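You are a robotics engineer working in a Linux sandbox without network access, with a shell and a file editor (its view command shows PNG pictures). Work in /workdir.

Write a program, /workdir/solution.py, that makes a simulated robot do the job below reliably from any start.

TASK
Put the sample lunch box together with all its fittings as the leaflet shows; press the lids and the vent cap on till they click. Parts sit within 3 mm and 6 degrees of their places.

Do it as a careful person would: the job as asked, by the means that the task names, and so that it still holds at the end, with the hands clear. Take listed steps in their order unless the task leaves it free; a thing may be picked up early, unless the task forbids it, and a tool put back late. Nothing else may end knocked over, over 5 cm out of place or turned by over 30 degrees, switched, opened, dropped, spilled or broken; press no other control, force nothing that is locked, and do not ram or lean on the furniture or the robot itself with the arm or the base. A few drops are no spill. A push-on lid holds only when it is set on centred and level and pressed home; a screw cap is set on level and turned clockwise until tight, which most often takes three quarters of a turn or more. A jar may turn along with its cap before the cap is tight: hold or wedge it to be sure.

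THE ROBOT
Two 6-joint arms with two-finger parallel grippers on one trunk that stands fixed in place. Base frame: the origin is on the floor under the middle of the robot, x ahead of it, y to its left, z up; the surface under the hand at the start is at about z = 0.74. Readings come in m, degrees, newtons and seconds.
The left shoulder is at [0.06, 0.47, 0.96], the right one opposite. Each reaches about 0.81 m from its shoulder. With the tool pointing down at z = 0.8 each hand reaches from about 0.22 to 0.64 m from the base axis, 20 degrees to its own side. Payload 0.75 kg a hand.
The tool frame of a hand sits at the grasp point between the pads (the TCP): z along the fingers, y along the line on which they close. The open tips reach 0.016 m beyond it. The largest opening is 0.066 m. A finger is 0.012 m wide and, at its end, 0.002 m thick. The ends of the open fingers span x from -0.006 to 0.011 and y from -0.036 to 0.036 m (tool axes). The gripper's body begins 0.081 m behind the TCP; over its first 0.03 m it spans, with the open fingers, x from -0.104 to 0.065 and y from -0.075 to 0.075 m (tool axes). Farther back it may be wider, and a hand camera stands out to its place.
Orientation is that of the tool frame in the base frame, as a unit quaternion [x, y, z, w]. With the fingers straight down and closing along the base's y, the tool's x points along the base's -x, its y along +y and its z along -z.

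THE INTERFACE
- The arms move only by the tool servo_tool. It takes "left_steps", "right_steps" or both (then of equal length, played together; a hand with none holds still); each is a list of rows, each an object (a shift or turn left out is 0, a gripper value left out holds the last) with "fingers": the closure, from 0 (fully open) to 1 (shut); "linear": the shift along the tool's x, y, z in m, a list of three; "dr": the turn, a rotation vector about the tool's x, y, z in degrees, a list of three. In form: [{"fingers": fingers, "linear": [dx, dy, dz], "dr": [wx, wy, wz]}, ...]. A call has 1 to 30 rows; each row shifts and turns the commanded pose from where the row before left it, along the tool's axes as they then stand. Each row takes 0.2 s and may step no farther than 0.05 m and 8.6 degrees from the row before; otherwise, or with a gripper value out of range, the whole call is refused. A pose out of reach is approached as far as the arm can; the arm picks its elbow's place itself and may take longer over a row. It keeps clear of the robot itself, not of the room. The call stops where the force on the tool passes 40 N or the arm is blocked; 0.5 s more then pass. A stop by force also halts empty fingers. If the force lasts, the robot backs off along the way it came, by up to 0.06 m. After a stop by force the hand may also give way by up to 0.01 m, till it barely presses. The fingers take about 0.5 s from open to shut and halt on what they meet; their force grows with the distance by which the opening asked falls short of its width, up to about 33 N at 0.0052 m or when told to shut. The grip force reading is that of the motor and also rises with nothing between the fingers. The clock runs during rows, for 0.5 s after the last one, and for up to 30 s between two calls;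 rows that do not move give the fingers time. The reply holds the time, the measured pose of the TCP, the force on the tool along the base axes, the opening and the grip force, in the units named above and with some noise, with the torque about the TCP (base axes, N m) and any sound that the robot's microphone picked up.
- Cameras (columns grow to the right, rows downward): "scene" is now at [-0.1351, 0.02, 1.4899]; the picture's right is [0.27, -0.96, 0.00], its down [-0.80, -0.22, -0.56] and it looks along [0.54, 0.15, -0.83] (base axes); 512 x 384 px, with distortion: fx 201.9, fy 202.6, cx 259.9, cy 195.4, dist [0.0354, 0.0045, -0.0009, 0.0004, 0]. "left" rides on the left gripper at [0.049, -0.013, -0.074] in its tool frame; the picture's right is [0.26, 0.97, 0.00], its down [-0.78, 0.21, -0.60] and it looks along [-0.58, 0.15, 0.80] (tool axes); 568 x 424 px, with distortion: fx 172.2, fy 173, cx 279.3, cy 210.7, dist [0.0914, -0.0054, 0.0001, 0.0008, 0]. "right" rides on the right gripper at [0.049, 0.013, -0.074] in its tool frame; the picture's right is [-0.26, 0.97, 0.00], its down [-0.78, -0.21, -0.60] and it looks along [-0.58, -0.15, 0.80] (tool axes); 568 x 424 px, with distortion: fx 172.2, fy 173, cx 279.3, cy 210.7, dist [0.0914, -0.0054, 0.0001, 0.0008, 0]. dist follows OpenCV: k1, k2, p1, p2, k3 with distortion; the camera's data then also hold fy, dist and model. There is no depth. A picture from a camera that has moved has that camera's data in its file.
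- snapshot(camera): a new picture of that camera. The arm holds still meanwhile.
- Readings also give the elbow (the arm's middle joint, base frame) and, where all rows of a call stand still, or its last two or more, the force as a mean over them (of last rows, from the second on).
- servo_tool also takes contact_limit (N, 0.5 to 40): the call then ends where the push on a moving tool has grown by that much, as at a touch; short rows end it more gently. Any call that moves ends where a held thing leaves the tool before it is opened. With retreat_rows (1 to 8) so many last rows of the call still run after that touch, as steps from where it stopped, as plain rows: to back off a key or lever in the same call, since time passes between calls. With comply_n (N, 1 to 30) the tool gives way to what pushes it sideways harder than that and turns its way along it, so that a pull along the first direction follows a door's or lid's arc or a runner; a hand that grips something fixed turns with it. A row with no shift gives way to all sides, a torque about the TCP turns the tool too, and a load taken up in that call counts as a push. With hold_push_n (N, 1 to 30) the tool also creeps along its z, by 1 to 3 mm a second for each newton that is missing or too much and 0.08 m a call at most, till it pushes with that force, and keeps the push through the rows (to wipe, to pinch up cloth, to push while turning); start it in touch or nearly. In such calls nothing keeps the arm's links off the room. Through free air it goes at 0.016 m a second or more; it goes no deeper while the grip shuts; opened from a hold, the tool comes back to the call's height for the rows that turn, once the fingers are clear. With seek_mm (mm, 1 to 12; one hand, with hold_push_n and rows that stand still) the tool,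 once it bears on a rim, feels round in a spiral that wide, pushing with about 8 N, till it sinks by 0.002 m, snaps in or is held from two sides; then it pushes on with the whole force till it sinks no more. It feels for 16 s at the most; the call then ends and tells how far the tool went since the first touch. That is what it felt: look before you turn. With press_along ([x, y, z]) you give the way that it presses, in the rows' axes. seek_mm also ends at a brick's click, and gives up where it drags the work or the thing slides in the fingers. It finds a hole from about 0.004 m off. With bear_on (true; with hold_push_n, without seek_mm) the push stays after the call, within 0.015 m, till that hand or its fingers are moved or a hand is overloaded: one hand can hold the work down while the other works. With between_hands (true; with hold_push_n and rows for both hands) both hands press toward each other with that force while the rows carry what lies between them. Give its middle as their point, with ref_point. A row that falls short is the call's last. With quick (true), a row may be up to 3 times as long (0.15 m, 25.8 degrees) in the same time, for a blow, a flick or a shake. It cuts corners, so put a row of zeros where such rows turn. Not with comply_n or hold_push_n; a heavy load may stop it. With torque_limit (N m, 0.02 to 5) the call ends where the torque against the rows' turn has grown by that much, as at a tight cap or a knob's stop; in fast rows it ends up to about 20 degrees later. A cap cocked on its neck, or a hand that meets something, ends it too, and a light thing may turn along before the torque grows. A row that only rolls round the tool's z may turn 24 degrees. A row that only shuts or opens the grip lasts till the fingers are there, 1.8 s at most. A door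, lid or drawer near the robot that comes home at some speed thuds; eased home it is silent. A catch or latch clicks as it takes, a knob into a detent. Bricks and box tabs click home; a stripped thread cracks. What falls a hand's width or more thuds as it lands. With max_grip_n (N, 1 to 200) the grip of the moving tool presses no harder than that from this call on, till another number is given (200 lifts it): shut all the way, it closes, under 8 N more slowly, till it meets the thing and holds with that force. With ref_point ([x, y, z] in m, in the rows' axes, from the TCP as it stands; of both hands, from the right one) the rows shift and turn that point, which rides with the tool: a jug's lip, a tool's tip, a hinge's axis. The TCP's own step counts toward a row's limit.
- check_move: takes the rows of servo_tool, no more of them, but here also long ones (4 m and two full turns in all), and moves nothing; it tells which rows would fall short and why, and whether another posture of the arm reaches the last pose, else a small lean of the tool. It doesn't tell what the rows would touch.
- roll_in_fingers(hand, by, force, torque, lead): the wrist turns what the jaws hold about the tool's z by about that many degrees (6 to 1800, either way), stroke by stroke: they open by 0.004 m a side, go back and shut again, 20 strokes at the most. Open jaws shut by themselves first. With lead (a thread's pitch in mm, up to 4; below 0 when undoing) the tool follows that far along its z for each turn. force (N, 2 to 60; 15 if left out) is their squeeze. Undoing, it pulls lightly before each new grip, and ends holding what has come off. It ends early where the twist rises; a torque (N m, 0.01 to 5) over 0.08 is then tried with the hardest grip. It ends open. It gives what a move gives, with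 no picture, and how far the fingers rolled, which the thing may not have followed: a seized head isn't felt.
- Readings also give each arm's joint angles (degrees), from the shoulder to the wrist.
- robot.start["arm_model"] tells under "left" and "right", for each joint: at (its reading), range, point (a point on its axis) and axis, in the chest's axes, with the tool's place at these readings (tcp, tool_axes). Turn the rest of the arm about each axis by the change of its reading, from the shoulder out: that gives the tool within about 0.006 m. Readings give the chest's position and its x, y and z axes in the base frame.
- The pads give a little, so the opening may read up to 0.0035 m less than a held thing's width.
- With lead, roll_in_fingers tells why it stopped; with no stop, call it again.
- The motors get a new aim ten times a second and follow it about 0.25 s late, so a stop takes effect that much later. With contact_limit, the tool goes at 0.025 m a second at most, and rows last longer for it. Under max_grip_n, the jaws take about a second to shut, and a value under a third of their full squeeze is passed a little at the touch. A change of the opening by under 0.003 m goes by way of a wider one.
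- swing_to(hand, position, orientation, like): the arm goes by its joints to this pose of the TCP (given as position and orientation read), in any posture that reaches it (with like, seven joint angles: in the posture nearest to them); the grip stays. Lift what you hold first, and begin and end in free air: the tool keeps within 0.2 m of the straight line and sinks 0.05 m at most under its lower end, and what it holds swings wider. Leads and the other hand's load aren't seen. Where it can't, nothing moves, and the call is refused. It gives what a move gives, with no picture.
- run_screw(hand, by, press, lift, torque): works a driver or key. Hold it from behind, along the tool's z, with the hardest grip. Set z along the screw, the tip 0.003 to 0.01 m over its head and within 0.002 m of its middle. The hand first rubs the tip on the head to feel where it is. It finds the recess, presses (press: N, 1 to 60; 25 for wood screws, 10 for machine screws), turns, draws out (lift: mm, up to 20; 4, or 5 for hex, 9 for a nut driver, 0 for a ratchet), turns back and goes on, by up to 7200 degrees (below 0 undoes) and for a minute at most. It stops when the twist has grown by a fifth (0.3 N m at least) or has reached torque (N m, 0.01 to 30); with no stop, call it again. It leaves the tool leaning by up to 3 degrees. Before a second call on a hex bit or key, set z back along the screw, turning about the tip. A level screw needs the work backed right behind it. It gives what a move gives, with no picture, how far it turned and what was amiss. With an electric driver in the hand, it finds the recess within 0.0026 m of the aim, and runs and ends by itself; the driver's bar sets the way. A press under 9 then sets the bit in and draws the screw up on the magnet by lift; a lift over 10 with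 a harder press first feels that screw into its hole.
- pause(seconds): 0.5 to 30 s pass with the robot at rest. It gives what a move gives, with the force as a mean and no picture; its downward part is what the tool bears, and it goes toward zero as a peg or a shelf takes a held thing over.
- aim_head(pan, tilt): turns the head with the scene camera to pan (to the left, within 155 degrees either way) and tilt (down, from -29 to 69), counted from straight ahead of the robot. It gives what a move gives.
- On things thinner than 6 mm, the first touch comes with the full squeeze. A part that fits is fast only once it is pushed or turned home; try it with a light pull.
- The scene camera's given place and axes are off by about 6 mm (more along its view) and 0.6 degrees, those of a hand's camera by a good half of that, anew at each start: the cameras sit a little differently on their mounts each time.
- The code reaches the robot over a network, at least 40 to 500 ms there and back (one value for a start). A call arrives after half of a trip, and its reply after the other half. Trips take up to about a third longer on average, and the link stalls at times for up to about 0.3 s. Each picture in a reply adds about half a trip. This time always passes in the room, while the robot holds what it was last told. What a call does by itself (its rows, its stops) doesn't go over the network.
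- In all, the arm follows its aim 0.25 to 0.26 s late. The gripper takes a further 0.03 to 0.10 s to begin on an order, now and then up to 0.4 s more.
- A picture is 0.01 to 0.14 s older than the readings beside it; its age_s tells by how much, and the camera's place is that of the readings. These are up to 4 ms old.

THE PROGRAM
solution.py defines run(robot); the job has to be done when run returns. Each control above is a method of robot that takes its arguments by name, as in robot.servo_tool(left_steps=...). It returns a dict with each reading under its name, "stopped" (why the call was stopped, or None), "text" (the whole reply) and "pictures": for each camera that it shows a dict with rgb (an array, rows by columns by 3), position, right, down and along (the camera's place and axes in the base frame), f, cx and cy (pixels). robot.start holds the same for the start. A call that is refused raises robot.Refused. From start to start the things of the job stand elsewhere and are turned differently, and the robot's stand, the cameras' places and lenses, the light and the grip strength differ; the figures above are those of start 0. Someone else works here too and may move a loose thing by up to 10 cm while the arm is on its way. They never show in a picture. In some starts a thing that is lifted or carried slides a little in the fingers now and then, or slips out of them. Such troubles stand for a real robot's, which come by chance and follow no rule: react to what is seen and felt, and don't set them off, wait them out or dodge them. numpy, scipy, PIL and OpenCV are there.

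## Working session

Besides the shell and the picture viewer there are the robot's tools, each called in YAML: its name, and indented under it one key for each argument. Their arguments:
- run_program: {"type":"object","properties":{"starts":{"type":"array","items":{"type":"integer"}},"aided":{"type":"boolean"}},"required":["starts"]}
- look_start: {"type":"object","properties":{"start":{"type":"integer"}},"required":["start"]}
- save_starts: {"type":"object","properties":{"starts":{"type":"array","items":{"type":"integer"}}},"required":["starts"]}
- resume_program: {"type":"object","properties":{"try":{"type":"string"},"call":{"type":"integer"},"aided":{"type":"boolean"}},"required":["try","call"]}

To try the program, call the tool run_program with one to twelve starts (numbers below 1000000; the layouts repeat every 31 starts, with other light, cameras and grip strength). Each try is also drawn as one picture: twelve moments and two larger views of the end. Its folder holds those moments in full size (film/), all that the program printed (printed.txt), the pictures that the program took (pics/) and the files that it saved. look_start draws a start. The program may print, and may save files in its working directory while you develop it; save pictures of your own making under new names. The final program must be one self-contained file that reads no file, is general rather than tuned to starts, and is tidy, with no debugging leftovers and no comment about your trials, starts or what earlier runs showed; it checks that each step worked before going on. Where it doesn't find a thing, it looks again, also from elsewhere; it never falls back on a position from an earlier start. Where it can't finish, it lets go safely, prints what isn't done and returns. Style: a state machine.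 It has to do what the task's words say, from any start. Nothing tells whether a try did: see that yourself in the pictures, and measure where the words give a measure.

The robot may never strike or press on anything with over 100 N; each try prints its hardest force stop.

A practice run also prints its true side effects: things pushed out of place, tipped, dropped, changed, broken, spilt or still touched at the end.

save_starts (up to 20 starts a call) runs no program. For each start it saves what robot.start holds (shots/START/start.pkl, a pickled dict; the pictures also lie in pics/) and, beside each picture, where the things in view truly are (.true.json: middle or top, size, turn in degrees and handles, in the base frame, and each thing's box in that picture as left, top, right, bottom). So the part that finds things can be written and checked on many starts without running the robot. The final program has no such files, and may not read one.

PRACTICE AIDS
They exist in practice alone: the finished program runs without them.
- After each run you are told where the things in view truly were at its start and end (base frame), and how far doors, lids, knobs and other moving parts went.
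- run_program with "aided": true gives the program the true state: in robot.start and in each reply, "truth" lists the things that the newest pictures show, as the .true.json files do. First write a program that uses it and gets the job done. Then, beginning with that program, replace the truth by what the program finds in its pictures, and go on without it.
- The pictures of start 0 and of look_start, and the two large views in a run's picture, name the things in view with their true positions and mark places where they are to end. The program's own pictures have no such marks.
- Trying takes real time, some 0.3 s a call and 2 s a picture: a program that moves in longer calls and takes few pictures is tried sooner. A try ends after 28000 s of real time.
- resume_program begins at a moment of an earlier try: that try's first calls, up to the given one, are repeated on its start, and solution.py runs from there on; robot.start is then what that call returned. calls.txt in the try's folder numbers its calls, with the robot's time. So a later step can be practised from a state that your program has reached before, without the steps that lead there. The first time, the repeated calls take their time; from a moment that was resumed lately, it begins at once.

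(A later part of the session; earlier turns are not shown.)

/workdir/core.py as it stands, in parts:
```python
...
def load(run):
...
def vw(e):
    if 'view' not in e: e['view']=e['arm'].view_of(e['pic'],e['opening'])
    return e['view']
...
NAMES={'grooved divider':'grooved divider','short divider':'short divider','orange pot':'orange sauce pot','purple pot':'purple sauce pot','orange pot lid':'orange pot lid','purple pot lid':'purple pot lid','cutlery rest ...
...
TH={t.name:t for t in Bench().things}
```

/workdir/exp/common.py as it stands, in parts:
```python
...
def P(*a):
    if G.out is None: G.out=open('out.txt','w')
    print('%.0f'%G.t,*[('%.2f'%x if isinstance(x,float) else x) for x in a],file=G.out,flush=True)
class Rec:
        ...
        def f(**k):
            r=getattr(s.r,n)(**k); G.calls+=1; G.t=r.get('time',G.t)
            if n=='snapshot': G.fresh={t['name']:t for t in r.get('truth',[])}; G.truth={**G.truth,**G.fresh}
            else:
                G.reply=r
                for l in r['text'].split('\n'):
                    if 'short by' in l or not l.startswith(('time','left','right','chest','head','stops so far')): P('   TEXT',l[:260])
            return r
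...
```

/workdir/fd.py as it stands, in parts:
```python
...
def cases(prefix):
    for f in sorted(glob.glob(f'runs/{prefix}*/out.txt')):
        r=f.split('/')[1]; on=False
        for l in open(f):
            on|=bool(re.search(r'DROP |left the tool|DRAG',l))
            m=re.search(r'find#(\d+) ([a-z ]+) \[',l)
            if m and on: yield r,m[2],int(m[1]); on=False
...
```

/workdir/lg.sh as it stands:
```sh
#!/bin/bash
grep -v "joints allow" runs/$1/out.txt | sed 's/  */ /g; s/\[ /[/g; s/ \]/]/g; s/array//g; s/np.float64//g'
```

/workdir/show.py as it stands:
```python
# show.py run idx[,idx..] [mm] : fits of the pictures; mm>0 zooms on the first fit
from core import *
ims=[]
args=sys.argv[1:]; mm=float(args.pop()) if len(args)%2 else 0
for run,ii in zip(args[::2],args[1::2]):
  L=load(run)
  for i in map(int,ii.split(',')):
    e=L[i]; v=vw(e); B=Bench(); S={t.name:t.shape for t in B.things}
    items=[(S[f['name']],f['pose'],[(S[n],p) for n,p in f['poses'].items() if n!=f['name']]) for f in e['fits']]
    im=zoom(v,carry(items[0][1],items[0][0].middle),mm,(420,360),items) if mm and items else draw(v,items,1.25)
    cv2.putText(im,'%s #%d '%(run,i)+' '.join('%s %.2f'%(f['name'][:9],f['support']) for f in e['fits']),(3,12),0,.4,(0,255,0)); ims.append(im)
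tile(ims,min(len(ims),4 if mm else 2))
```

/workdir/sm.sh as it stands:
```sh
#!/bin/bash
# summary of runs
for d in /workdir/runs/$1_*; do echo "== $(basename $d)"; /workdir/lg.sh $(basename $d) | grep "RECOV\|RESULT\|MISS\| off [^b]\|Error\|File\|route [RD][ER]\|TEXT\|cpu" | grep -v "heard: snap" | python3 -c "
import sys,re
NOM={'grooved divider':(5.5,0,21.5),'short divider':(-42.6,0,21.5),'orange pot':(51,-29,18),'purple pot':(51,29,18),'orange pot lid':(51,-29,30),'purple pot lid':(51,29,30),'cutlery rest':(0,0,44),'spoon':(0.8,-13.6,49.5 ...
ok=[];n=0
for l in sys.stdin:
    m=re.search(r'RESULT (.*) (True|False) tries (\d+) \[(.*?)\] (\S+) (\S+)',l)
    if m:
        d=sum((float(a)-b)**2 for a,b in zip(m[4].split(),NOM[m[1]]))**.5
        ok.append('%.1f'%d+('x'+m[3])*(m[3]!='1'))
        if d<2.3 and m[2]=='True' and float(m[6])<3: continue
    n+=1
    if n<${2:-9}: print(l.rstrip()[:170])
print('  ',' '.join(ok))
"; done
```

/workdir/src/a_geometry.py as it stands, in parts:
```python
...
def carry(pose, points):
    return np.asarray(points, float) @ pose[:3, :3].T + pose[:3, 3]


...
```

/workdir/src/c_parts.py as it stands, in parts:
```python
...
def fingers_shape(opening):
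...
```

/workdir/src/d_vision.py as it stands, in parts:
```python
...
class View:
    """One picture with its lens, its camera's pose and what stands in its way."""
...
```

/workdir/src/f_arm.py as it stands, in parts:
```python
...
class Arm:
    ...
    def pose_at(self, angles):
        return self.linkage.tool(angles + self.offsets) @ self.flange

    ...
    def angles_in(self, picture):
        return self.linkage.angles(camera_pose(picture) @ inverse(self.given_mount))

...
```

```bash
cd /workdir && sed -i "s/'spoon':(0.8,/'spoon':(0,/; s/'fork':(0.8,/'fork':(0,/" sm.sh && cat > st.py <<'EOF'
# gathers in-hand/check cases: (name, tag, view, guess, tool, others, truth pose in the estimated frame)
from core import *
import multiprocessing as mp
def one(r):
    out=[]
    for i,e in enumerate(load(r)):
        F=e['fits']; box=[f for f in F if f['name']=='box']; P=[f for f in F if f['name']!='box']
        if e['tag'] in('lower','bring','check') and box and P and box[0]['support']>.5 and NAMES[P[0]['name']] in e['fresh'] and NAMES['box'] in e['fresh']:
            n=P[0]['name']; tr=e['truth'][NAMES[n]]; tb=e['truth'][NAMES['box']]; B=box[0]['pose']; v=vw(e); a=e['arm']
            c=1000*(np.array(tr['centre'])-tb['centre'])+B[:3,3]+31*Z
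            pic={**e['pic'],'rgb':cv2.imencode('.png',e['pic']['rgb'])[1]}
            out.append(dict(r=r,i=i,n=n,tag=e['tag'],c=c,B=B,tr=tr,fits=P,pic=pic,cam=v.pose,tint=v.tint,opening=e['opening'],tool=a.pose_at(a.angles_in(e['pic'])),h=e['h']))
    return out
if __name__=='__main__':
    with mp.Pool(2) as p: C=sum(p.map(one,[f.split('/')[1] for a in sys.argv[1:] for f in sorted(glob.glob(f'runs/{a}*/log.pkl'))]),[])
    pickle.dump(C,open('/tmp/cases.pkl','wb')); print(len(C))
EOF
python3 st.py 023 025; cat > st2.py <<'EOF'
from core import *
C=pickle.load(open('/tmp/cases.pkl','rb')); np.set_printoptions(precision=2)
def cen(n): return TH[n].shape.middle*(0,1,1)
def err(c,p): return (carry(p,cen(c['n']))-c['c'])@c['B'][:3,:3]
if __name__=='__main__':
  for n in ('grooved divider','short divider','orange pot','orange pot lid','cutlery rest','spoon','fork'):
    for tag in('bring','lower','check'):
        S=list({c['r']:c for c in C[::-1] if c['n']==n and c['tag']==tag}.values()); o=f'{n[:14]:14} {tag} {len(S)}'
        for k,g in (('prior',lambda c:c['fits'][0]['guess']),('tight',lambda c:c['fits'][0]['pose']),('loose',lambda c:c['fits'][-1]['pose']))[:3-(tag=='check')]:
            E=np.array([err(c,g(c)) for c in S]); o+=f' | {k} m'+' '.join('%4.1f'%x for x in E.mean(0))+' s'+' '.join('%.1f'%x for x in E.std(0))
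        print(o)
EOF
python3 st2.py
```

```text
592
grooved divide bring 20 | prior m-0.0  0.0  0.3 s0.6 1.1 1.0 | tight m-0.0  0.1  0.8 s0.6 0.6 0.5 | loose m-0.0  0.1  1.0 s0.6 0.6 0.5
grooved divide lower 20 | prior m-0.1  0.2  0.4 s0.6 0.8 1.1 | tight m-0.0  0.1  0.8 s0.5 0.6 0.6 | loose m-0.1  0.1  0.9 s0.5 0.6 0.5
grooved divide check 20 | prior m-0.0 -0.2  0.5 s0.5 0.4 0.0 | tight m-0.0 -0.4  0.5 s0.5 0.6 0.0
short divider  bring 20 | prior m 0.4  0.4 -0.2 s0.9 0.5 0.7 | tight m 0.2  0.3 -0.6 s0.5 0.5 0.6 | loose m 0.2  0.2 -0.8 s0.6 0.5 0.7
short divider  lower 20 | prior m 0.4  0.3 -0.0 s0.9 0.5 0.8 | tight m 0.4  0.2 -0.3 s0.5 0.4 0.6 | loose m 0.4  0.2 -0.5 s0.5 0.5 0.5
short divider  check 20 | prior m 0.2  0.1  0.5 s0.5 0.6 0.1 | tight m 0.3 -0.3  0.5 s0.5 1.2 0.1
orange pot     bring 20 | prior m-0.3  0.0  0.7 s0.5 1.1 0.4 | tight m-0.3 -0.0  1.0 s0.5 0.9 0.4 | loose m-0.3 -0.2  1.1 s0.6 1.0 0.5
orange pot     lower 20 | prior m 0.0  0.1  0.6 s0.7 1.0 0.6 | tight m 0.0  0.1  0.8 s0.7 0.9 0.6 | loose m 0.1 -0.1  0.9 s0.6 0.9 0.6
orange pot     check 20 | prior m 0.1 -0.1  0.8 s0.7 0.6 0.1 | tight m-0.3  0.1  0.8 s0.5 0.6 0.3
orange pot lid bring 19 | prior m-0.6 -0.3  0.5 s0.6 1.3 0.9 | tight m-0.6 -0.1  0.5 s0.6 1.0 0.6 | loose m-0.4  0.4 -0.5 s0.6 1.1 0.8
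orange pot lid lower 18 | prior m-0.1  0.0  0.2 s0.8 1.2 1.0 | tight m-0.1  0.1  0.3 s0.8 1.0 1.0 | loose m 0.2  0.7 -0.7 s0.6 1.1 1.2
orange pot lid check 19 | prior m 0.1  0.0  0.1 s0.6 0.6 0.2 | tight m-0.2  1.0  0.2 s0.6 0.7 0.3
cutlery rest   bring 19 | prior m 0.2  0.4  1.2 s1.4 0.6 2.3 | tight m 0.2  0.3  0.8 s1.3 0.6 1.6 | loose m 0.3  0.3  0.2 s1.5 0.6 0.3
cutlery rest   lower 19 | prior m 0.0  0.3  0.4 s1.1 0.5 1.0 | tight m 0.1  0.2  0.2 s0.7 0.5 0.4 | loose m 0.5  0.2  0.2 s0.6 0.5 0.3
cutlery rest   check 18 | prior m-0.1  0.3  1.0 s0.8 0.6 0.0 | tight m-0.0  0.3  1.1 s0.5 0.5 0.2
spoon          bring 18 | prior m-0.1  0.3 -0.2 s1.0 0.7 0.6 | tight m-0.1  0.2  0.0 s0.7 0.6 0.5 | loose m-0.0  0.2  0.3 s0.8 0.7 0.5
spoon          lower 18 | prior m-0.4  0.2  0.0 s0.9 0.4 0.7 | tight m-0.4  0.1  0.2 s0.5 0.4 0.6 | loose m-0.3  0.0  0.5 s1.0 0.4 1.0
spoon          check 18 | prior m-0.7  0.2  0.7 s1.3 0.9 0.1 | tight m-0.4  0.4  0.9 s0.4 0.4 0.2
fork           bring 18 | prior m-0.4  0.2  0.3 s1.2 0.4 1.1 | tight m-0.1  0.2  0.3 s0.6 0.4 0.8 | loose m 0.0  0.2  0.5 s0.5 0.4 1.2
fork           lower 18 | prior m-0.5  0.0  0.5 s1.4 0.4 1.1 | tight m-0.2 -0.1  0.6 s1.0 0.5 0.9 | loose m-0.3 -0.1  0.8 s1.2 0.4 1.8
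fork           check 18 | prior m-0.4  0.1  0.7 s1.1 1.2 0.1 | tight m-0.3  0.1  0.9 s0.8 0.5 0.1
```

```bash
cd /workdir && cat > st3.py <<'EOF'
from st2 import *
def view(c):
    pic={**c['pic'],'rgb':cv2.imdecode(c['pic']['rgb'],1)}; return View(pic,c['cam'],c['tint'],[(fingers_shape(c['opening']),c['tool'])])
if __name__=='__main__':
  ims=[]
  for c in C:
    if c['n'] in('cutlery rest','spoon','fork') and abs(err(c,c['fits'][0]['pose'])[0])>1.7:
        print(c['r'],c['i'],c['n'],c['tag'],*[err(c,p) for p in (c['fits'][0]['guess'],c['fits'][0]['pose'],c['fits'][-1]['pose'])],*['%.2f'%f['support'] for f in c['fits']])
EOF
python3 st3.py; python3 show.py 025_start25 75,76 025_start20 97 025_start30 77
```

```text
023_start12 81 spoon bring [ 2.15 -0.84 -3.3 ] [ 2.57 -0.54 -1.88] [ 2.54 -0.52 -2.13] 0.72 0.73
023_start12 82 spoon lower [ 2.41 -0.65 -1.32] [ 2.44 -0.37 -1.27] [-0.11 -0.18 -0.36] 0.70 0.73
023_start9 84 fork lower [-2.5   0.75  0.25] [-2.11  0.5   0.47] [-0.62  0.4  -0.57] 0.62 0.64
025_start19 68 cutlery rest bring [2.49 0.79 7.19] [1.97 0.04 5.35] [0.88 0.75 0.21] 0.43 0.94
025_start20 84 cutlery rest bring [ 1.82  0.57 -0.56] [ 1.76  0.46 -0.28] [ 1.33  0.46 -0.19] 0.85 0.86
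025_start25 75 cutlery rest bring [-3.35  1.21 -0.02] [-4.13  1.21  0.42] [-5.4   1.19  0.23] 0.83 0.87
025_start25 76 cutlery rest lower [-3.08  0.68 -0.26] [-1.92  0.61 -0.2 ] [-0.39  0.65  0.1 ] 0.90 0.95
025_start25 78 cutlery rest lower [-1.98  0.98 -1.03] [-2.31  1.08 -0.72] [ 0.92  0.9  -0.17] 0.20 0.91
025_start30 77 fork lower [2.08 0.27 1.27] [1.85 0.28 1.02] [0.46 0.33 1.01] 0.73 0.74
```

View /workdir/v/a.png

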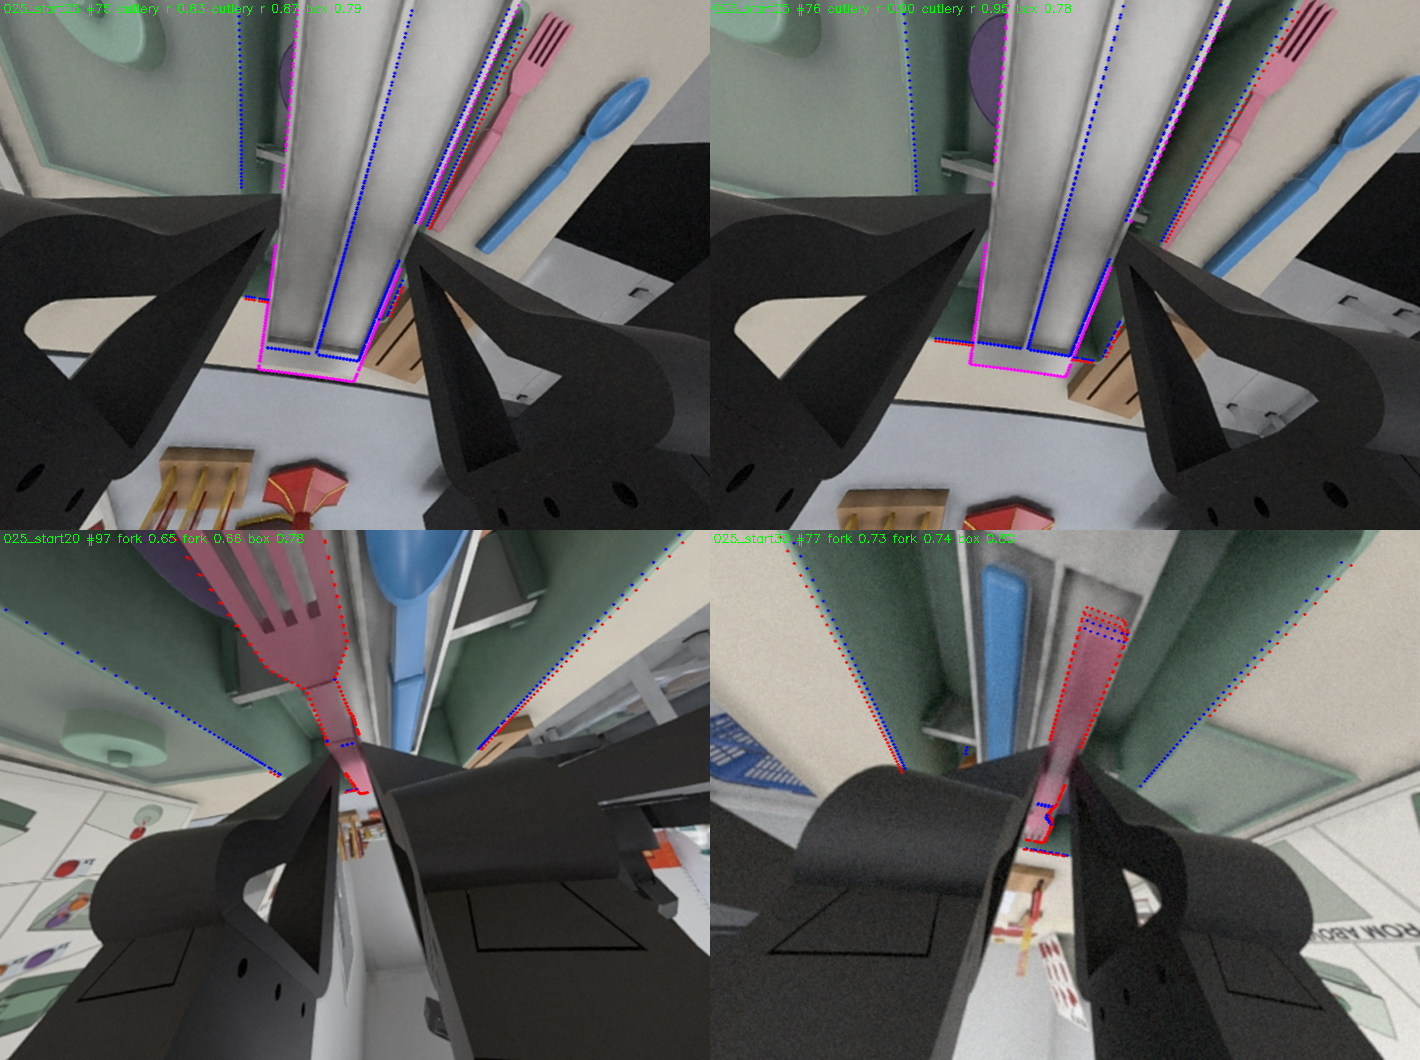

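```bash
cd /workdir && wc -l src/* && cat src/m_hands.py
```

```text
   111 src/a_geometry.py
   117 src/b_shapes.py
   267 src/c_parts.py
   232 src/d_vision.py
    69 src/e_kinematics.py
   176 src/f_arm.py
    54 src/g_room.py
    47 src/h_calibration.py
   198 src/i_planning.py
    72 src/j_bench.py
   241 src/k_finding.py
   258 src/m_hands.py
   264 src/n_job.py
  2106 total


# ---------------------------------------------------------------- handling

class Hands:
    """What the two arms do with things."""

    DETOURS = sorted(itertools.product((0, 12, 25), (0, 5, 10, 16, 24, 34)), key=sum)
    # How far a load may be from where it was gripped, along and about the tool's axes.
    GRIPPED = (0.6, 0.25, 0.6, 0.5, 0.9, 0.4)
    DROOPED = (1.5, 0.25, 2, 0.6, 3.5, 0.4)
    SLID = (4, 0.25, 4, 0.5, 8, 0.4)

    def __init__(self, arms, bench):
        self.arms, self.bench = arms, bench

    def other(self, arm):
        return self.arms[arm is self.arms[0]]

    @staticmethod
    def home(arm):
        return arm.angles_for(shift(330, 470 * arm.outward, 1030) @ DOWN)

    @staticmethod
    def hull(arm, opening=None):
        """Points on a hand and on its load, in the tool frame."""
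        points = hand_points(max(arm.opening, opening or 0))
        return points if arm.load is None else np.r_[points, carry(arm.load.local, arm.load.shape.edges[::3, 0])]

    def park(self, arm):
        if abs(arm.angles - self.home(arm)).max() > 10:
            self.travel(arm, self.home(arm))

    def go(self, arm, angles, opening=None):
        """Takes one arm somewhere, with the other out of its way."""
        self.park(self.other(arm))
        self.travel(arm, angles, opening)

    def travel(self, arm, goal, opening=None):
        """Goes by the joints, in an arch that clears the things on the table and the other hand."""
        if not arm.anchored:
            arm.swing(np.clip(arm.angles, Linkage.LOW, Linkage.HIGH))
        room, hull, other, start = self.bench.room(), self.hull(arm, opening), self.other(arm), arm.angles
        neighbour = cKDTree(np.r_[carry(other.pose, self.hull(other)), other.forearm(other.angles)])

        def path(shares, out, up):
            arch = np.sin(np.pi * shares)[:, None] * (out * arm.outward, -up, 0.6 * up, 0, 0.4 * up, 0)
            return np.clip(start + shares[:, None] * (goal - start) + arch, Linkage.LOW - 3, Linkage.HIGH + 3)

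        def gap(angles):
            points = np.r_[carry(arm.pose_at(angles), hull[::3]), arm.forearm(angles)]
            return neighbour.query(points, distance_upper_bound=40)[0].min()

        shares = np.linspace(0, 1, int(abs(goal - start).max() / 3) + 12)[1:-1]
        margins = 22 * np.sin(np.pi * shares)
        for ends, detour in itertools.product((0, 0.15), self.DETOURS):
            stations = list(zip(path(shares, *detour), margins))
            sunk = np.array([shift(z=-margin) @ arm.pose_at(angles) for angles, margin in stations])
            if (room.clearance(sunk[abs(shares - 0.5) < 0.5 - ends], hull).min() > 0
                    and all(gap(angles) > 8 + margin for angles, margin in stations)):
                speed = abs(np.diff(path(shares, *detour), axis=0)).max(0) * len(shares)
                arm.follow(path(eased(int(max(speed / (4.5, 4, 5, 7, 7, 7))) + 2), *detour), opening)
                arm.relax()
                return
        raise Trouble(f"the {arm.side} arm finds no free way")

    def view(self, target, distance, *sights):
        """A picture of a point, as nearly along one of the sights as a free hand can take it."""
        def wish(_, lines):
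            return 2 * np.min([angle_between(lines, sight) for sight in sights], axis=0)

        room = self.bench.room()
        options = [(*viewpoint(arm, room, target, distance, wish), arm) for arm in self.arms if arm.load is None]
        angles, _, arm = min(options, key=lambda option: option[1] + 0.05 * norm(option[2].pose[:3, 3] - target))
        if angles is None:
            raise Trouble("no camera gets near enough")
        self.go(arm, angles, WIDEST)
        return arm.look()

    def rise(self, arm, height=RISE):
        """Goes straight up, as far of the height as the joints allow."""
        goals = [shift(z=height * share) @ arm.pose for share in (1, 0.8, 0.6, 0.4)]
        arm.line(next((goal for goal in goals if np.isfinite(strain(arm, goal, slack=3))), goals[-1]), pace=14)

    def withdraw(self, arm):
        """Takes a hand away from whatever it is near, and opens it if it has lost its load."""
        if arm.load is not None and not self.holds(arm):
            self.let_go(arm, self.other(arm) if self.other(arm).load is arm.load else None)
        if arm.load is None and apart(arm.pose, self.other(arm).pose)[0] < 130:
            arm.line(arm.pose @ BACK_OFF)
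        lowest = carry(arm.pose, self.hull(arm))[:, 2].min() - TABLE
        if lowest < RISE:
            self.rise(arm, RISE + 5 - lowest)

    def close_on(self, arm, thing, hold, way, doubt):
        """From where it sees the thing, the hand closes in against the direction `way` and grips it."""
        def above(height):
            return shift(*height * way) @ thing.pose @ hold.pose

        near = carry(inverse(hold.pose), thing.shape.edges[:, 0]) - TIP
        depth = (near[abs(near[:, 0]) < 25] @ (way @ above(0)[:3, :3])).max(initial=0) + 4
        hover = min(depth + 12, 40)
        room = self.bench.room(thing)
        openings = [min(hold.width + extra, WIDEST) for extra in (30, 16)]
        arm.line(above(hover), opening=next(
            (wide for wide in openings if room.clearance([above(hover)], hand_points(wide))[0] > 1), hold.opening))
        self.bench.require(arm.look(), thing, doubt)
        arm.grip(hold.opening + 8 * isinstance(thing.carrier, Arm))
        arm.line(above(hover - 9), above(0), pace=8)
        if arm.short_of(above(0), way) > np.clip(depth / 3, 1.2, 3.2):
            arm.line(above(0), touching=True)
        if arm.short_of(above(0), way) > 3.5:
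            raise Trouble(f"the fingers don't get down to the {thing.name}")
        arm.relax()
        arm.grip(0)
        missed = to_twist(inverse(above(0)) @ arm.pose) * (1, 0, 1, 0, 1, 0)
        arm.load, arm.hold = thing, hold._replace(pose=squared(hold.pose) @ from_twist(missed))
        thing.carrier, thing.local = arm, inverse(arm.hold.pose)
        self.feel_load(arm)

    def pick(self, arm, thing, hold):
        self.close_on(arm, thing, hold, Z, resting_doubt(thing.pose, 1.5, 1.2))
        self.rise(arm)
        self.see_load(arm, arm.look())

    @staticmethod
    def holds(arm):
        return arm.load is not None and max(arm.hold.width - 5, 0.4) < arm.opening < arm.hold.width + 3

    def feel_load(self, arm):
        if not self.holds(arm):
            raise Lost(arm.load)

    def see_load(self, arm, view):
        """Looks how the load sits in the fingers; True if it has slid."""
        self.feel_load(arm)
        thing = arm.load
        thing.local = inverse(arm.hold.pose)
        tight = self.bench.fit(view, thing, self.DROOPED if thing.plate else self.GRIPPED)
        loose = self.bench.fit(view, thing, self.SLID)
        moved = norm(carry(loose.pose - tight.pose, thing.shape.corners), axis=1).max()
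        if loose.support > max(tight.support + 0.14, 0.45) and moved > 1.5:
            thing.pose = loose.pose
            arm.note_hold()
            return True
        if tight.support > 0.42:
            thing.pose = tight.pose
        return False

    def orient(self, arm, place):
        """Chooses which of its turns the load takes at a place, and how far the fingers can open there."""
        thing = arm.load
        grasp = Grasp(inverse(thing.local), arm.hold.width, 0)
        reaches = (Reach(arm, self.bench.room(thing), thing, place, [grasp], slack) for slack in (0, 2, 4, 6))
        reach = next((reach for reach in reaches if np.isfinite(reach.costs[0])), None)
        if reach is None:
            raise Trouble(f"the {thing.name} can't be set down as it is held")
        arm.hold = reach.hold(0)._replace(pose=reach.turns[0] @ arm.hold.pose)
        thing.local = thing.local @ inverse(reach.turns[0])

    def let_go(self, arm, carrier=None):
        arm.load.ride(carrier, arm.load.pose)
        arm.load = None
        arm.relax()
        arm.grip(arm.hold.opening)

    def lay_down(self, arm, spot):
        self.orient(arm, spot)
        thing = arm.load
        self.go(arm, arm.angles_for(shift(z=RISE) @ spot @ inverse(thing.local)))
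        self.see_load(arm, arm.look())
        arm.line(*(shift(z=height) @ spot @ inverse(thing.local) for height in (10, -1.5)), pace=10, touching=True)
        self.let_go(arm)
        thing.pose = spot
        self.rise(arm)

    def drag(self, arm, thing, hold, spot):
        """Pulls a thing along the table under the shut fingertips."""
        start, end = thing.pose @ hold.pose, spot @ hold.pose
        arm.line(shift(z=12) @ start, opening=0)
        arm.line(start, pace=5, touching=True, force=5)
        arm.line(shift(z=arm.short_of(start)) @ end, pace=5, touching=True, force=5)
        thing.pose = spot
        self.rise(arm, 45)

    def meet(self, giver, stations, costs):
        """Brings the other hand near the best of some poses that are given in the load's frame."""
        taker, thing = self.other(giver), giver.load
        place, index = meeting(giver, taker, self.bench.room(), stations, costs)
        self.go(giver, giver.angles_for(place @ inverse(thing.local)))
        self.see_load(giver, giver.look())
        self.travel(taker, taker.angles_for(place @ stations[index] @ BACK_OFF), 50)
        return index

    def show_ribs(self, giver):
        """A picture of the grooved divider's far side, taken by the other hand."""
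        taker, thing = self.other(giver), giver.load
        stations = np.array([shift(0, 4, 17.5) @ spin(Z, side) @ spin(X, 90) @ spin(Z, roll) @ shift(z=-125)
                             @ spin(X, -22) @ inverse(taker.mount) for side in (-30, -15, 15, 30) for roll in range(0, 360, 36)])
        self.meet(giver, stations, np.zeros(len(stations)))
        view = taker.look()
        if not self.bench.refit(view, thing, (3, 3, 3, 1, 1, 1)):
            raise Trouble(f"the {taker.side} hand doesn't see the {thing.name}")
        return view

    def hand_over(self, giver):
        """Passes the load to the other hand, in a grasp by which it can be fitted."""
        taker, thing = self.other(giver), giver.load
        put = Reach(taker, self.bench.room(), thing, thing.goal)
        usable = np.flatnonzero(np.isfinite(put.costs))
        holds = [hold._replace(pose=turned @ hold.pose) for hold in map(put.hold, usable) for turned in thing.turns]
        costs = np.repeat(put.costs[usable], len(thing.turns))
        hold = holds[self.meet(giver, np.array([hold.pose for hold in holds]), costs)]
        if not self.bench.refit(taker.look(), thing, (3, 3, 3, 1, 1, 1)):
            raise Trouble(f"the {taker.side} hand doesn't see the {thing.name}")
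        self.close_on(taker, thing, hold._replace(opening=hold.width + 10), -taker.pose[:3, 2], (1.5, 1.5, 1.5, 0.5, 0.5, 0.5))
        giver.load = None
        giver.grip(giver.hold.width + 16)
        giver.line(giver.pose @ BACK_OFF, pace=12)
        self.park(giver)
        self.see_load(taker, taker.look())
        return taker

    def over_seat(self, arm, height, offset=SAME):
        return shift(z=height) @ arm.load.goal @ offset @ inverse(arm.load.local)

    def bring(self, arm):
        """Takes the load to just above where it begins to touch its seat."""
        thing, bench = arm.load, self.bench
        self.orient(arm, thing.goal)
        arm.clicks = 0
        self.go(arm, arm.angles_for(self.over_seat(arm, RISE)))
        self.aim(arm, (6, 6, 0.7, 0.4, 0.4, 4))
        arm.line(*(self.over_seat(arm, height, thing.entry) for height in (RISE - 5, thing.lead + 11)), pace=14)

    def aim(self, arm, doubt):
        """Looks at the load and at the box, which only its lid hides."""
        view = arm.look()
        if self.see_load(arm, view):
            self.orient(arm, arm.load.goal)
        if arm.load is not self.bench.lid:
            self.bench.require(view, self.bench.landmark, doubt)

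    def lower(self, arm, offset):
        """Sets the load into its seat; False if it is held up on the way."""
        thing = arm.load
        arm.line(self.over_seat(arm, thing.lead + 10), pace=14)
        self.aim(arm, (2.5, 2.5, 0.6, 0.3, 0.3, 1.5))
        arm.line(self.over_seat(arm, thing.lead + 2, offset), pace=5)
        for height in [*np.arange(thing.lead - 7, 4, -14), -1.5]:
            arm.line(self.over_seat(arm, height, offset), pace=5, touching=True)
            self.feel_load(arm)
            allowed = 7 if thing.plate and height < 0 else 4.8 if thing.snaps else 3.2
            if arm.short_of(self.over_seat(arm, max(height, 0))) > allowed:
                return False
        if not thing.snaps:
            arm.line(self.over_seat(arm, arm.short_of(self.over_seat(arm, 0)), offset), touching=True)
        return True
```

```bash
cd /workdir && cat src/n_job.py
```

```text
# ---------------------------------------------------------------- the state machine

State = Enum("State", "CALIBRATE CHOOSE SEARCH INSPECT PLAN APPROACH DRAG PICK HAND_OVER LAY_DOWN BRING LOWER PRESS "
                      "RELEASE CHECK RECOVER FINISH END")


class Job:
    """Each state is a method of the same name, which does one step and gives the next state."""

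    SURVEY = ((305, 180, -12, 15), (370, 120, -4, -20), (490, 190, 8, 30), (440, 320, -4, 0))
    CALIBRATION = ((0, 0, 220, 66), (-30, -65, 200, 66), (30, -130, 200, 50), (0, 0, 160, 66), (30, 65, 200, 40),
                   (-30, 130, 200, 66))
    FEELING = [(0, 0)] * 3 + [(0, 0.9), (0.9, 0), (0, -0.9), (-0.9, 0), (1.2, 1.2), (-1.2, -1.2), (1.2, -1.2), (-1.2, 1.2)]
    PATIENCE = 10

    def __init__(self, robot):
        self.robot = robot
        self.arms = [Arm(robot, "left"), Arm(robot, "right")]
        self.bench = Bench()
        self.hands = Hands(self.arms, self.bench)
        self.calibrated = self.ribs_known = False
        self.part = self.route = self.arm = self.trouble = self.missing = None
        self.setbacks = self.tries = 0

    def run(self):
        state = State.CALIBRATE
        while state is not State.END:
            try:
                state = getattr(self, state.name.lower())()
            except (Trouble, self.robot.Refused) as trouble:
                self.trouble, self.setbacks = trouble, self.setbacks + 1
                state = State.RECOVER if self.setbacks < self.PATIENCE + 4 else State.FINISH

    def survey(self, aside=0.0):
        """Pictures of the whole table, each with the arm that took it."""
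        shots = []
        for arm, (x, y, tilt, roll) in itertools.product(self.arms[::-1], self.SURVEY):
            pose = shift(x, 20 + (y + aside) * arm.outward, 1025) @ spin(Y, 180 - tilt) @ spin(Z, roll * arm.outward)
            self.hands.go(arm, arm.angles_for(pose), WIDEST)
            shots.append((arm, arm.look().picture))
        return shots

    def calibrate(self):
        """Finds the box, calibrates both arms on it and on their fingers, and finds everything else."""
        bench, box = self.bench, self.bench.box
        for arm in self.arms:
            arm.swing(self.hands.home(arm))
        shots = self.survey(-30 * (self.setbacks % 3))
        for arm in self.arms:
            arm.tint = table_tint(views_of(shot for shot in shots if shot[0] is arm))
        box.local = None
        box.pose = Finder(bench, views_of(shots)).roughly(box)
        calibration, close_shots, seen = Calibration(self.arms, box), [], []
        for arm, picture in shots:
            calibration.learn_fingers(arm, picture, WIDEST)
        for arm, (forearm, roll, distance, opening) in itertools.product(self.arms, self.CALIBRATION):
            angles, _ = viewpoint(arm, bench.room(), box.middle, distance, lambda angles, sights: (
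                abs(angles[:, [3, 5]] - (forearm, roll)).sum(1) / 2 + 0.7 * angle_between(sights, -Z)
                + np.maximum(50 - angles[:, 2], 0)))
            self.hands.go(arm, angles, opening)
            close_shots.append((arm, arm.look().picture))
            calibration.learn_fingers(*close_shots[-1], arm.opening)
            seen.append(calibration.learn_box(*close_shots[-1], arm.opening))
            if seen[-3:].count(False) == 3 or seen[-6:].count(False) > 3:
                raise Trouble("the box is not where it was")
        box.pose = max((box.pose @ turned for turned in TWOFOLD), key=lambda pose: sum(
            Matcher(view, box.shape).refine(pose, pose, spread(1, 1, 1, 0.5, 0.5, 0.5)).support for view in views_of(close_shots)))
        Finder(bench, views_of(shots), box.middle, 420).take_stock()
        if len(bench.known()) < len(bench.things):
            Finder(bench, views_of(shots + self.survey(50)), box.middle, 420).take_stock()
        self.calibrated = True
        return State.CHOOSE

    def choose(self):
        """Takes up the first part that isn't fitted yet."""
        part = next((part for part in self.bench.parts if not part.fitted), None)
        if part is not self.part:
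            self.part, self.setbacks = part, 0
        if part is None:
            return State.FINISH
        if self.missing or part.local is None:
            return State.SEARCH
        if isinstance(part.carrier, Arm):
            return State.BRING
        return State.INSPECT if part is self.bench.grooved else State.PLAN

    def search(self):
        """Looks for a thing around where it was, then over the whole table."""
        thing = self.missing or self.part
        if not any(finder.relocate(thing) for finder in self.finders(thing)):
            raise Trouble(f"the {thing.name} is not to be found")
        self.missing = None
        return State.INSPECT if thing is self.part and (thing.round or not upright(thing.pose)) else State.CHOOSE

    def finders(self, thing):
        if thing.placed:
            middle = np.r_[thing.middle[:2], TABLE]
            views = [self.hands.view(middle, 230, -Z + 0.45 * side * Y + 0.2 * X) for side in (-1, 1)]
            yield Finder(self.bench, views, middle, 170)
        yield Finder(self.bench, views_of(self.survey(60 * (int(self.setbacks + 1) % 3 - 1))))

    def inspect(self):
        """Looks closely which way up a part lies."""
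        part, before = self.part, self.part.pose
        along = turn(Z * heading(np.cross(Z, before[:3, 2]) if part.round else before[:3, 0])) @ X
        views = [self.hands.view(part.middle, 140, *(-Z + 0.65 * (end * along + side * np.cross(Z, along)) for end in (-1, 1)))
                 for side in (-1, 1)]
        if not part.plate:
            views.append(self.hands.view(part.middle, 140, -Z))
        if not Finder(self.bench, views, part.middle, 50).relocate(part):
            raise Lost(part)
        if part.round:
            read_mouth(part, views)
        if part is self.bench.grooved:
            self.find_ribs(views, before)
        return State.PLAN

    def find_ribs(self, views, before):
        """Ribs that don't show on the grooved divider are underneath."""
        part = self.part
        self.ribs_known = read_ribs(part, views)
        if not self.ribs_known and part.pose[2, 2] > 0.8:
            raise Trouble("the divider's ribs are not to be seen")
        if not self.ribs_known:
            part.pose = min(part.pose @ FLIPS, key=lambda pose: 3 * pose[2, 1] - pose[:3, 0] @ before[:3, 0])

    def plan(self):
        self.route = Planner(self.arms, self.bench, self.part).best()
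        if np.isinf(self.route.cost):
            self.missing = self.part
            raise Trouble(f"the {self.part.name} is out of reach")
        self.arm = self.route.arm
        return State.APPROACH

    def approach(self):
        """Goes over the part and sees that it still lies as the plan has it."""
        arm, part, route = self.arm, self.part, self.route
        if part is self.bench.lid and route.way is Way.DIRECT:
            reach = Reach(arm, self.bench.room(part), part, part.goal, [Grasp(route.hold.pose, route.hold.width, 0)], 3)
            self.hands.go(arm, arm.angles_for(shift(z=25) @ part.goal @ reach.hold(0).pose), WIDEST)
            self.bench.require(arm.look(), self.bench.box, resting_doubt(SAME, 4, 3))
        planned = part.pose
        height = 45 if route.way is Way.DRAG else RISE
        self.hands.go(arm, arm.angles_for(shift(z=height) @ planned @ route.hold.pose), WIDEST)
        self.bench.require(arm.look(), part, resting_doubt(planned, 5, 5))
        if max(apart(planned, part.pose)) > 9:
            raise Trouble(f"the {part.name} lies differently")
        return State.DRAG if route.way is Way.DRAG else State.PICK

    def drag(self):
        self.hands.drag(self.arm, self.part, self.route.hold, self.route.spot)
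        self.missing, self.setbacks = self.part, self.setbacks + 1
        return State.SEARCH if self.setbacks < self.PATIENCE else State.FINISH

    def pick(self):
        self.hands.pick(self.arm, self.part, self.route.hold)
        return {Way.DIRECT: State.BRING, Way.HAND_OVER: State.HAND_OVER, Way.RELAY: State.LAY_DOWN}[self.route.way]

    def hand_over(self):
        if self.part is self.bench.grooved and not self.ribs_known:
            self.ribs_known = read_ribs(self.part, [self.hands.show_ribs(self.arm)])
            if not self.ribs_known:
                raise Trouble("the divider's ribs are not to be seen")
            self.arm.note_hold()
        self.arm = self.hands.hand_over(self.arm)
        return State.BRING

    def lay_down(self):
        self.hands.lay_down(self.arm, self.route.spot)
        self.setbacks += 0.5
        return State.CHOOSE if self.setbacks < self.PATIENCE else State.FINISH

    def bring(self):
        self.hands.bring(self.arm)
        self.tries = 0
        return State.LOWER

    def lower(self):
        """Tries the seat; where the part is held up, it tries again a little to one side."""
        if self.tries == len(self.FEELING):
            raise Trouble(f"the {self.part.name} doesn't go into its place")
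        self.tries += 1
        if not self.hands.lower(self.arm, shift(*self.FEELING[self.tries - 1])):
            return State.LOWER
        return State.PRESS if self.part.snaps else State.RELEASE

    def press(self):
        """Presses ever harder till the part clicks."""
        for force in (15, 22, 29, 35):
            if self.arm.clicks:
                break
            self.arm.push(force)
        return State.RELEASE if self.arm.clicks else State.LOWER

    def release(self):
        self.hands.let_go(self.arm, self.part.base)
        self.part.pose = self.part.goal
        self.hands.rise(self.arm)
        return State.CHECK

    def check(self):
        """Sees whether the part sits in its seat."""
        bench, part = self.bench, self.part
        self.arm.grip(WIDEST)
        view = self.arm.look()
        if part is not bench.lid:
            bench.refit(view, bench.landmark, resting_doubt(SAME, 4, 3))
        if not (bench.refit(view, part, resting_doubt(SAME, 1.5, 1.5)) or part.snaps
                or bench.refit(view, part, (3, 3, 3, 4, 4, 3))):
            raise Lost(part)
        distance, angle = apart(part.pose, part.goal)
        if not part.snaps and (distance > 2 + 0.25 * self.setbacks + part.plate or angle > 5):
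            part.ride(None, part.pose)
            raise Trouble(f"the {part.name} doesn't sit well")
        part.fitted = True
        if part is bench.lid:
            bench.close()
        else:
            part.pose = between(part.goal, part.pose, 0.5)
        return State.CHOOSE

    def recover(self):
        """Gets the hands clear and starts the part anew; a load is kept only while the box is looked for."""
        if isinstance(self.trouble, Lost):
            self.missing = self.trouble.thing
        for arm in sorted(self.arms, key=self.hands.holds):
            arm.anchored &= not isinstance(self.trouble, Halted)
            if arm.load is not None and not self.hands.holds(arm):
                self.missing = arm.load
            self.hands.withdraw(arm)
        if self.setbacks >= self.PATIENCE:
            return State.FINISH
        for arm in self.arms:
            if arm.load is not None and self.missing is not self.bench.landmark:
                self.arm, self.route, self.missing = arm, self.way_out(arm), arm.load
                return State.LAY_DOWN
        return State.CHOOSE if self.calibrated else State.CALIBRATE

    def way_out(self, arm):
        """The route to a free spot for an arm's load."""
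        route = cheapest(Planner(self.arms, self.bench, arm.load).ways_out(arm))
        if np.isinf(route.cost):
            raise Trouble(f"there is no room to lay the {arm.load.name} down")
        return route

    def finish(self):
        """Lays down what is still held, clears the hands and tells what is left undone."""
        for arm in sorted(self.arms, key=self.hands.holds):
            try:
                self.hands.withdraw(arm)
                if arm.load is not None:
                    self.hands.lay_down(arm, self.way_out(arm).spot)
                self.hands.park(arm)
            except (Trouble, self.robot.Refused) as trouble:
                print(f"The {arm.side} arm is not parked: {trouble}.")
        undone = [part.name for part in self.bench.parts if not part.fitted]
        print(f"Not fitted: {', '.join(undone)}, as {self.trouble}." if undone else "The lunch box is put together.")
        return State.END


def run(robot):
    Job(robot).run()
```

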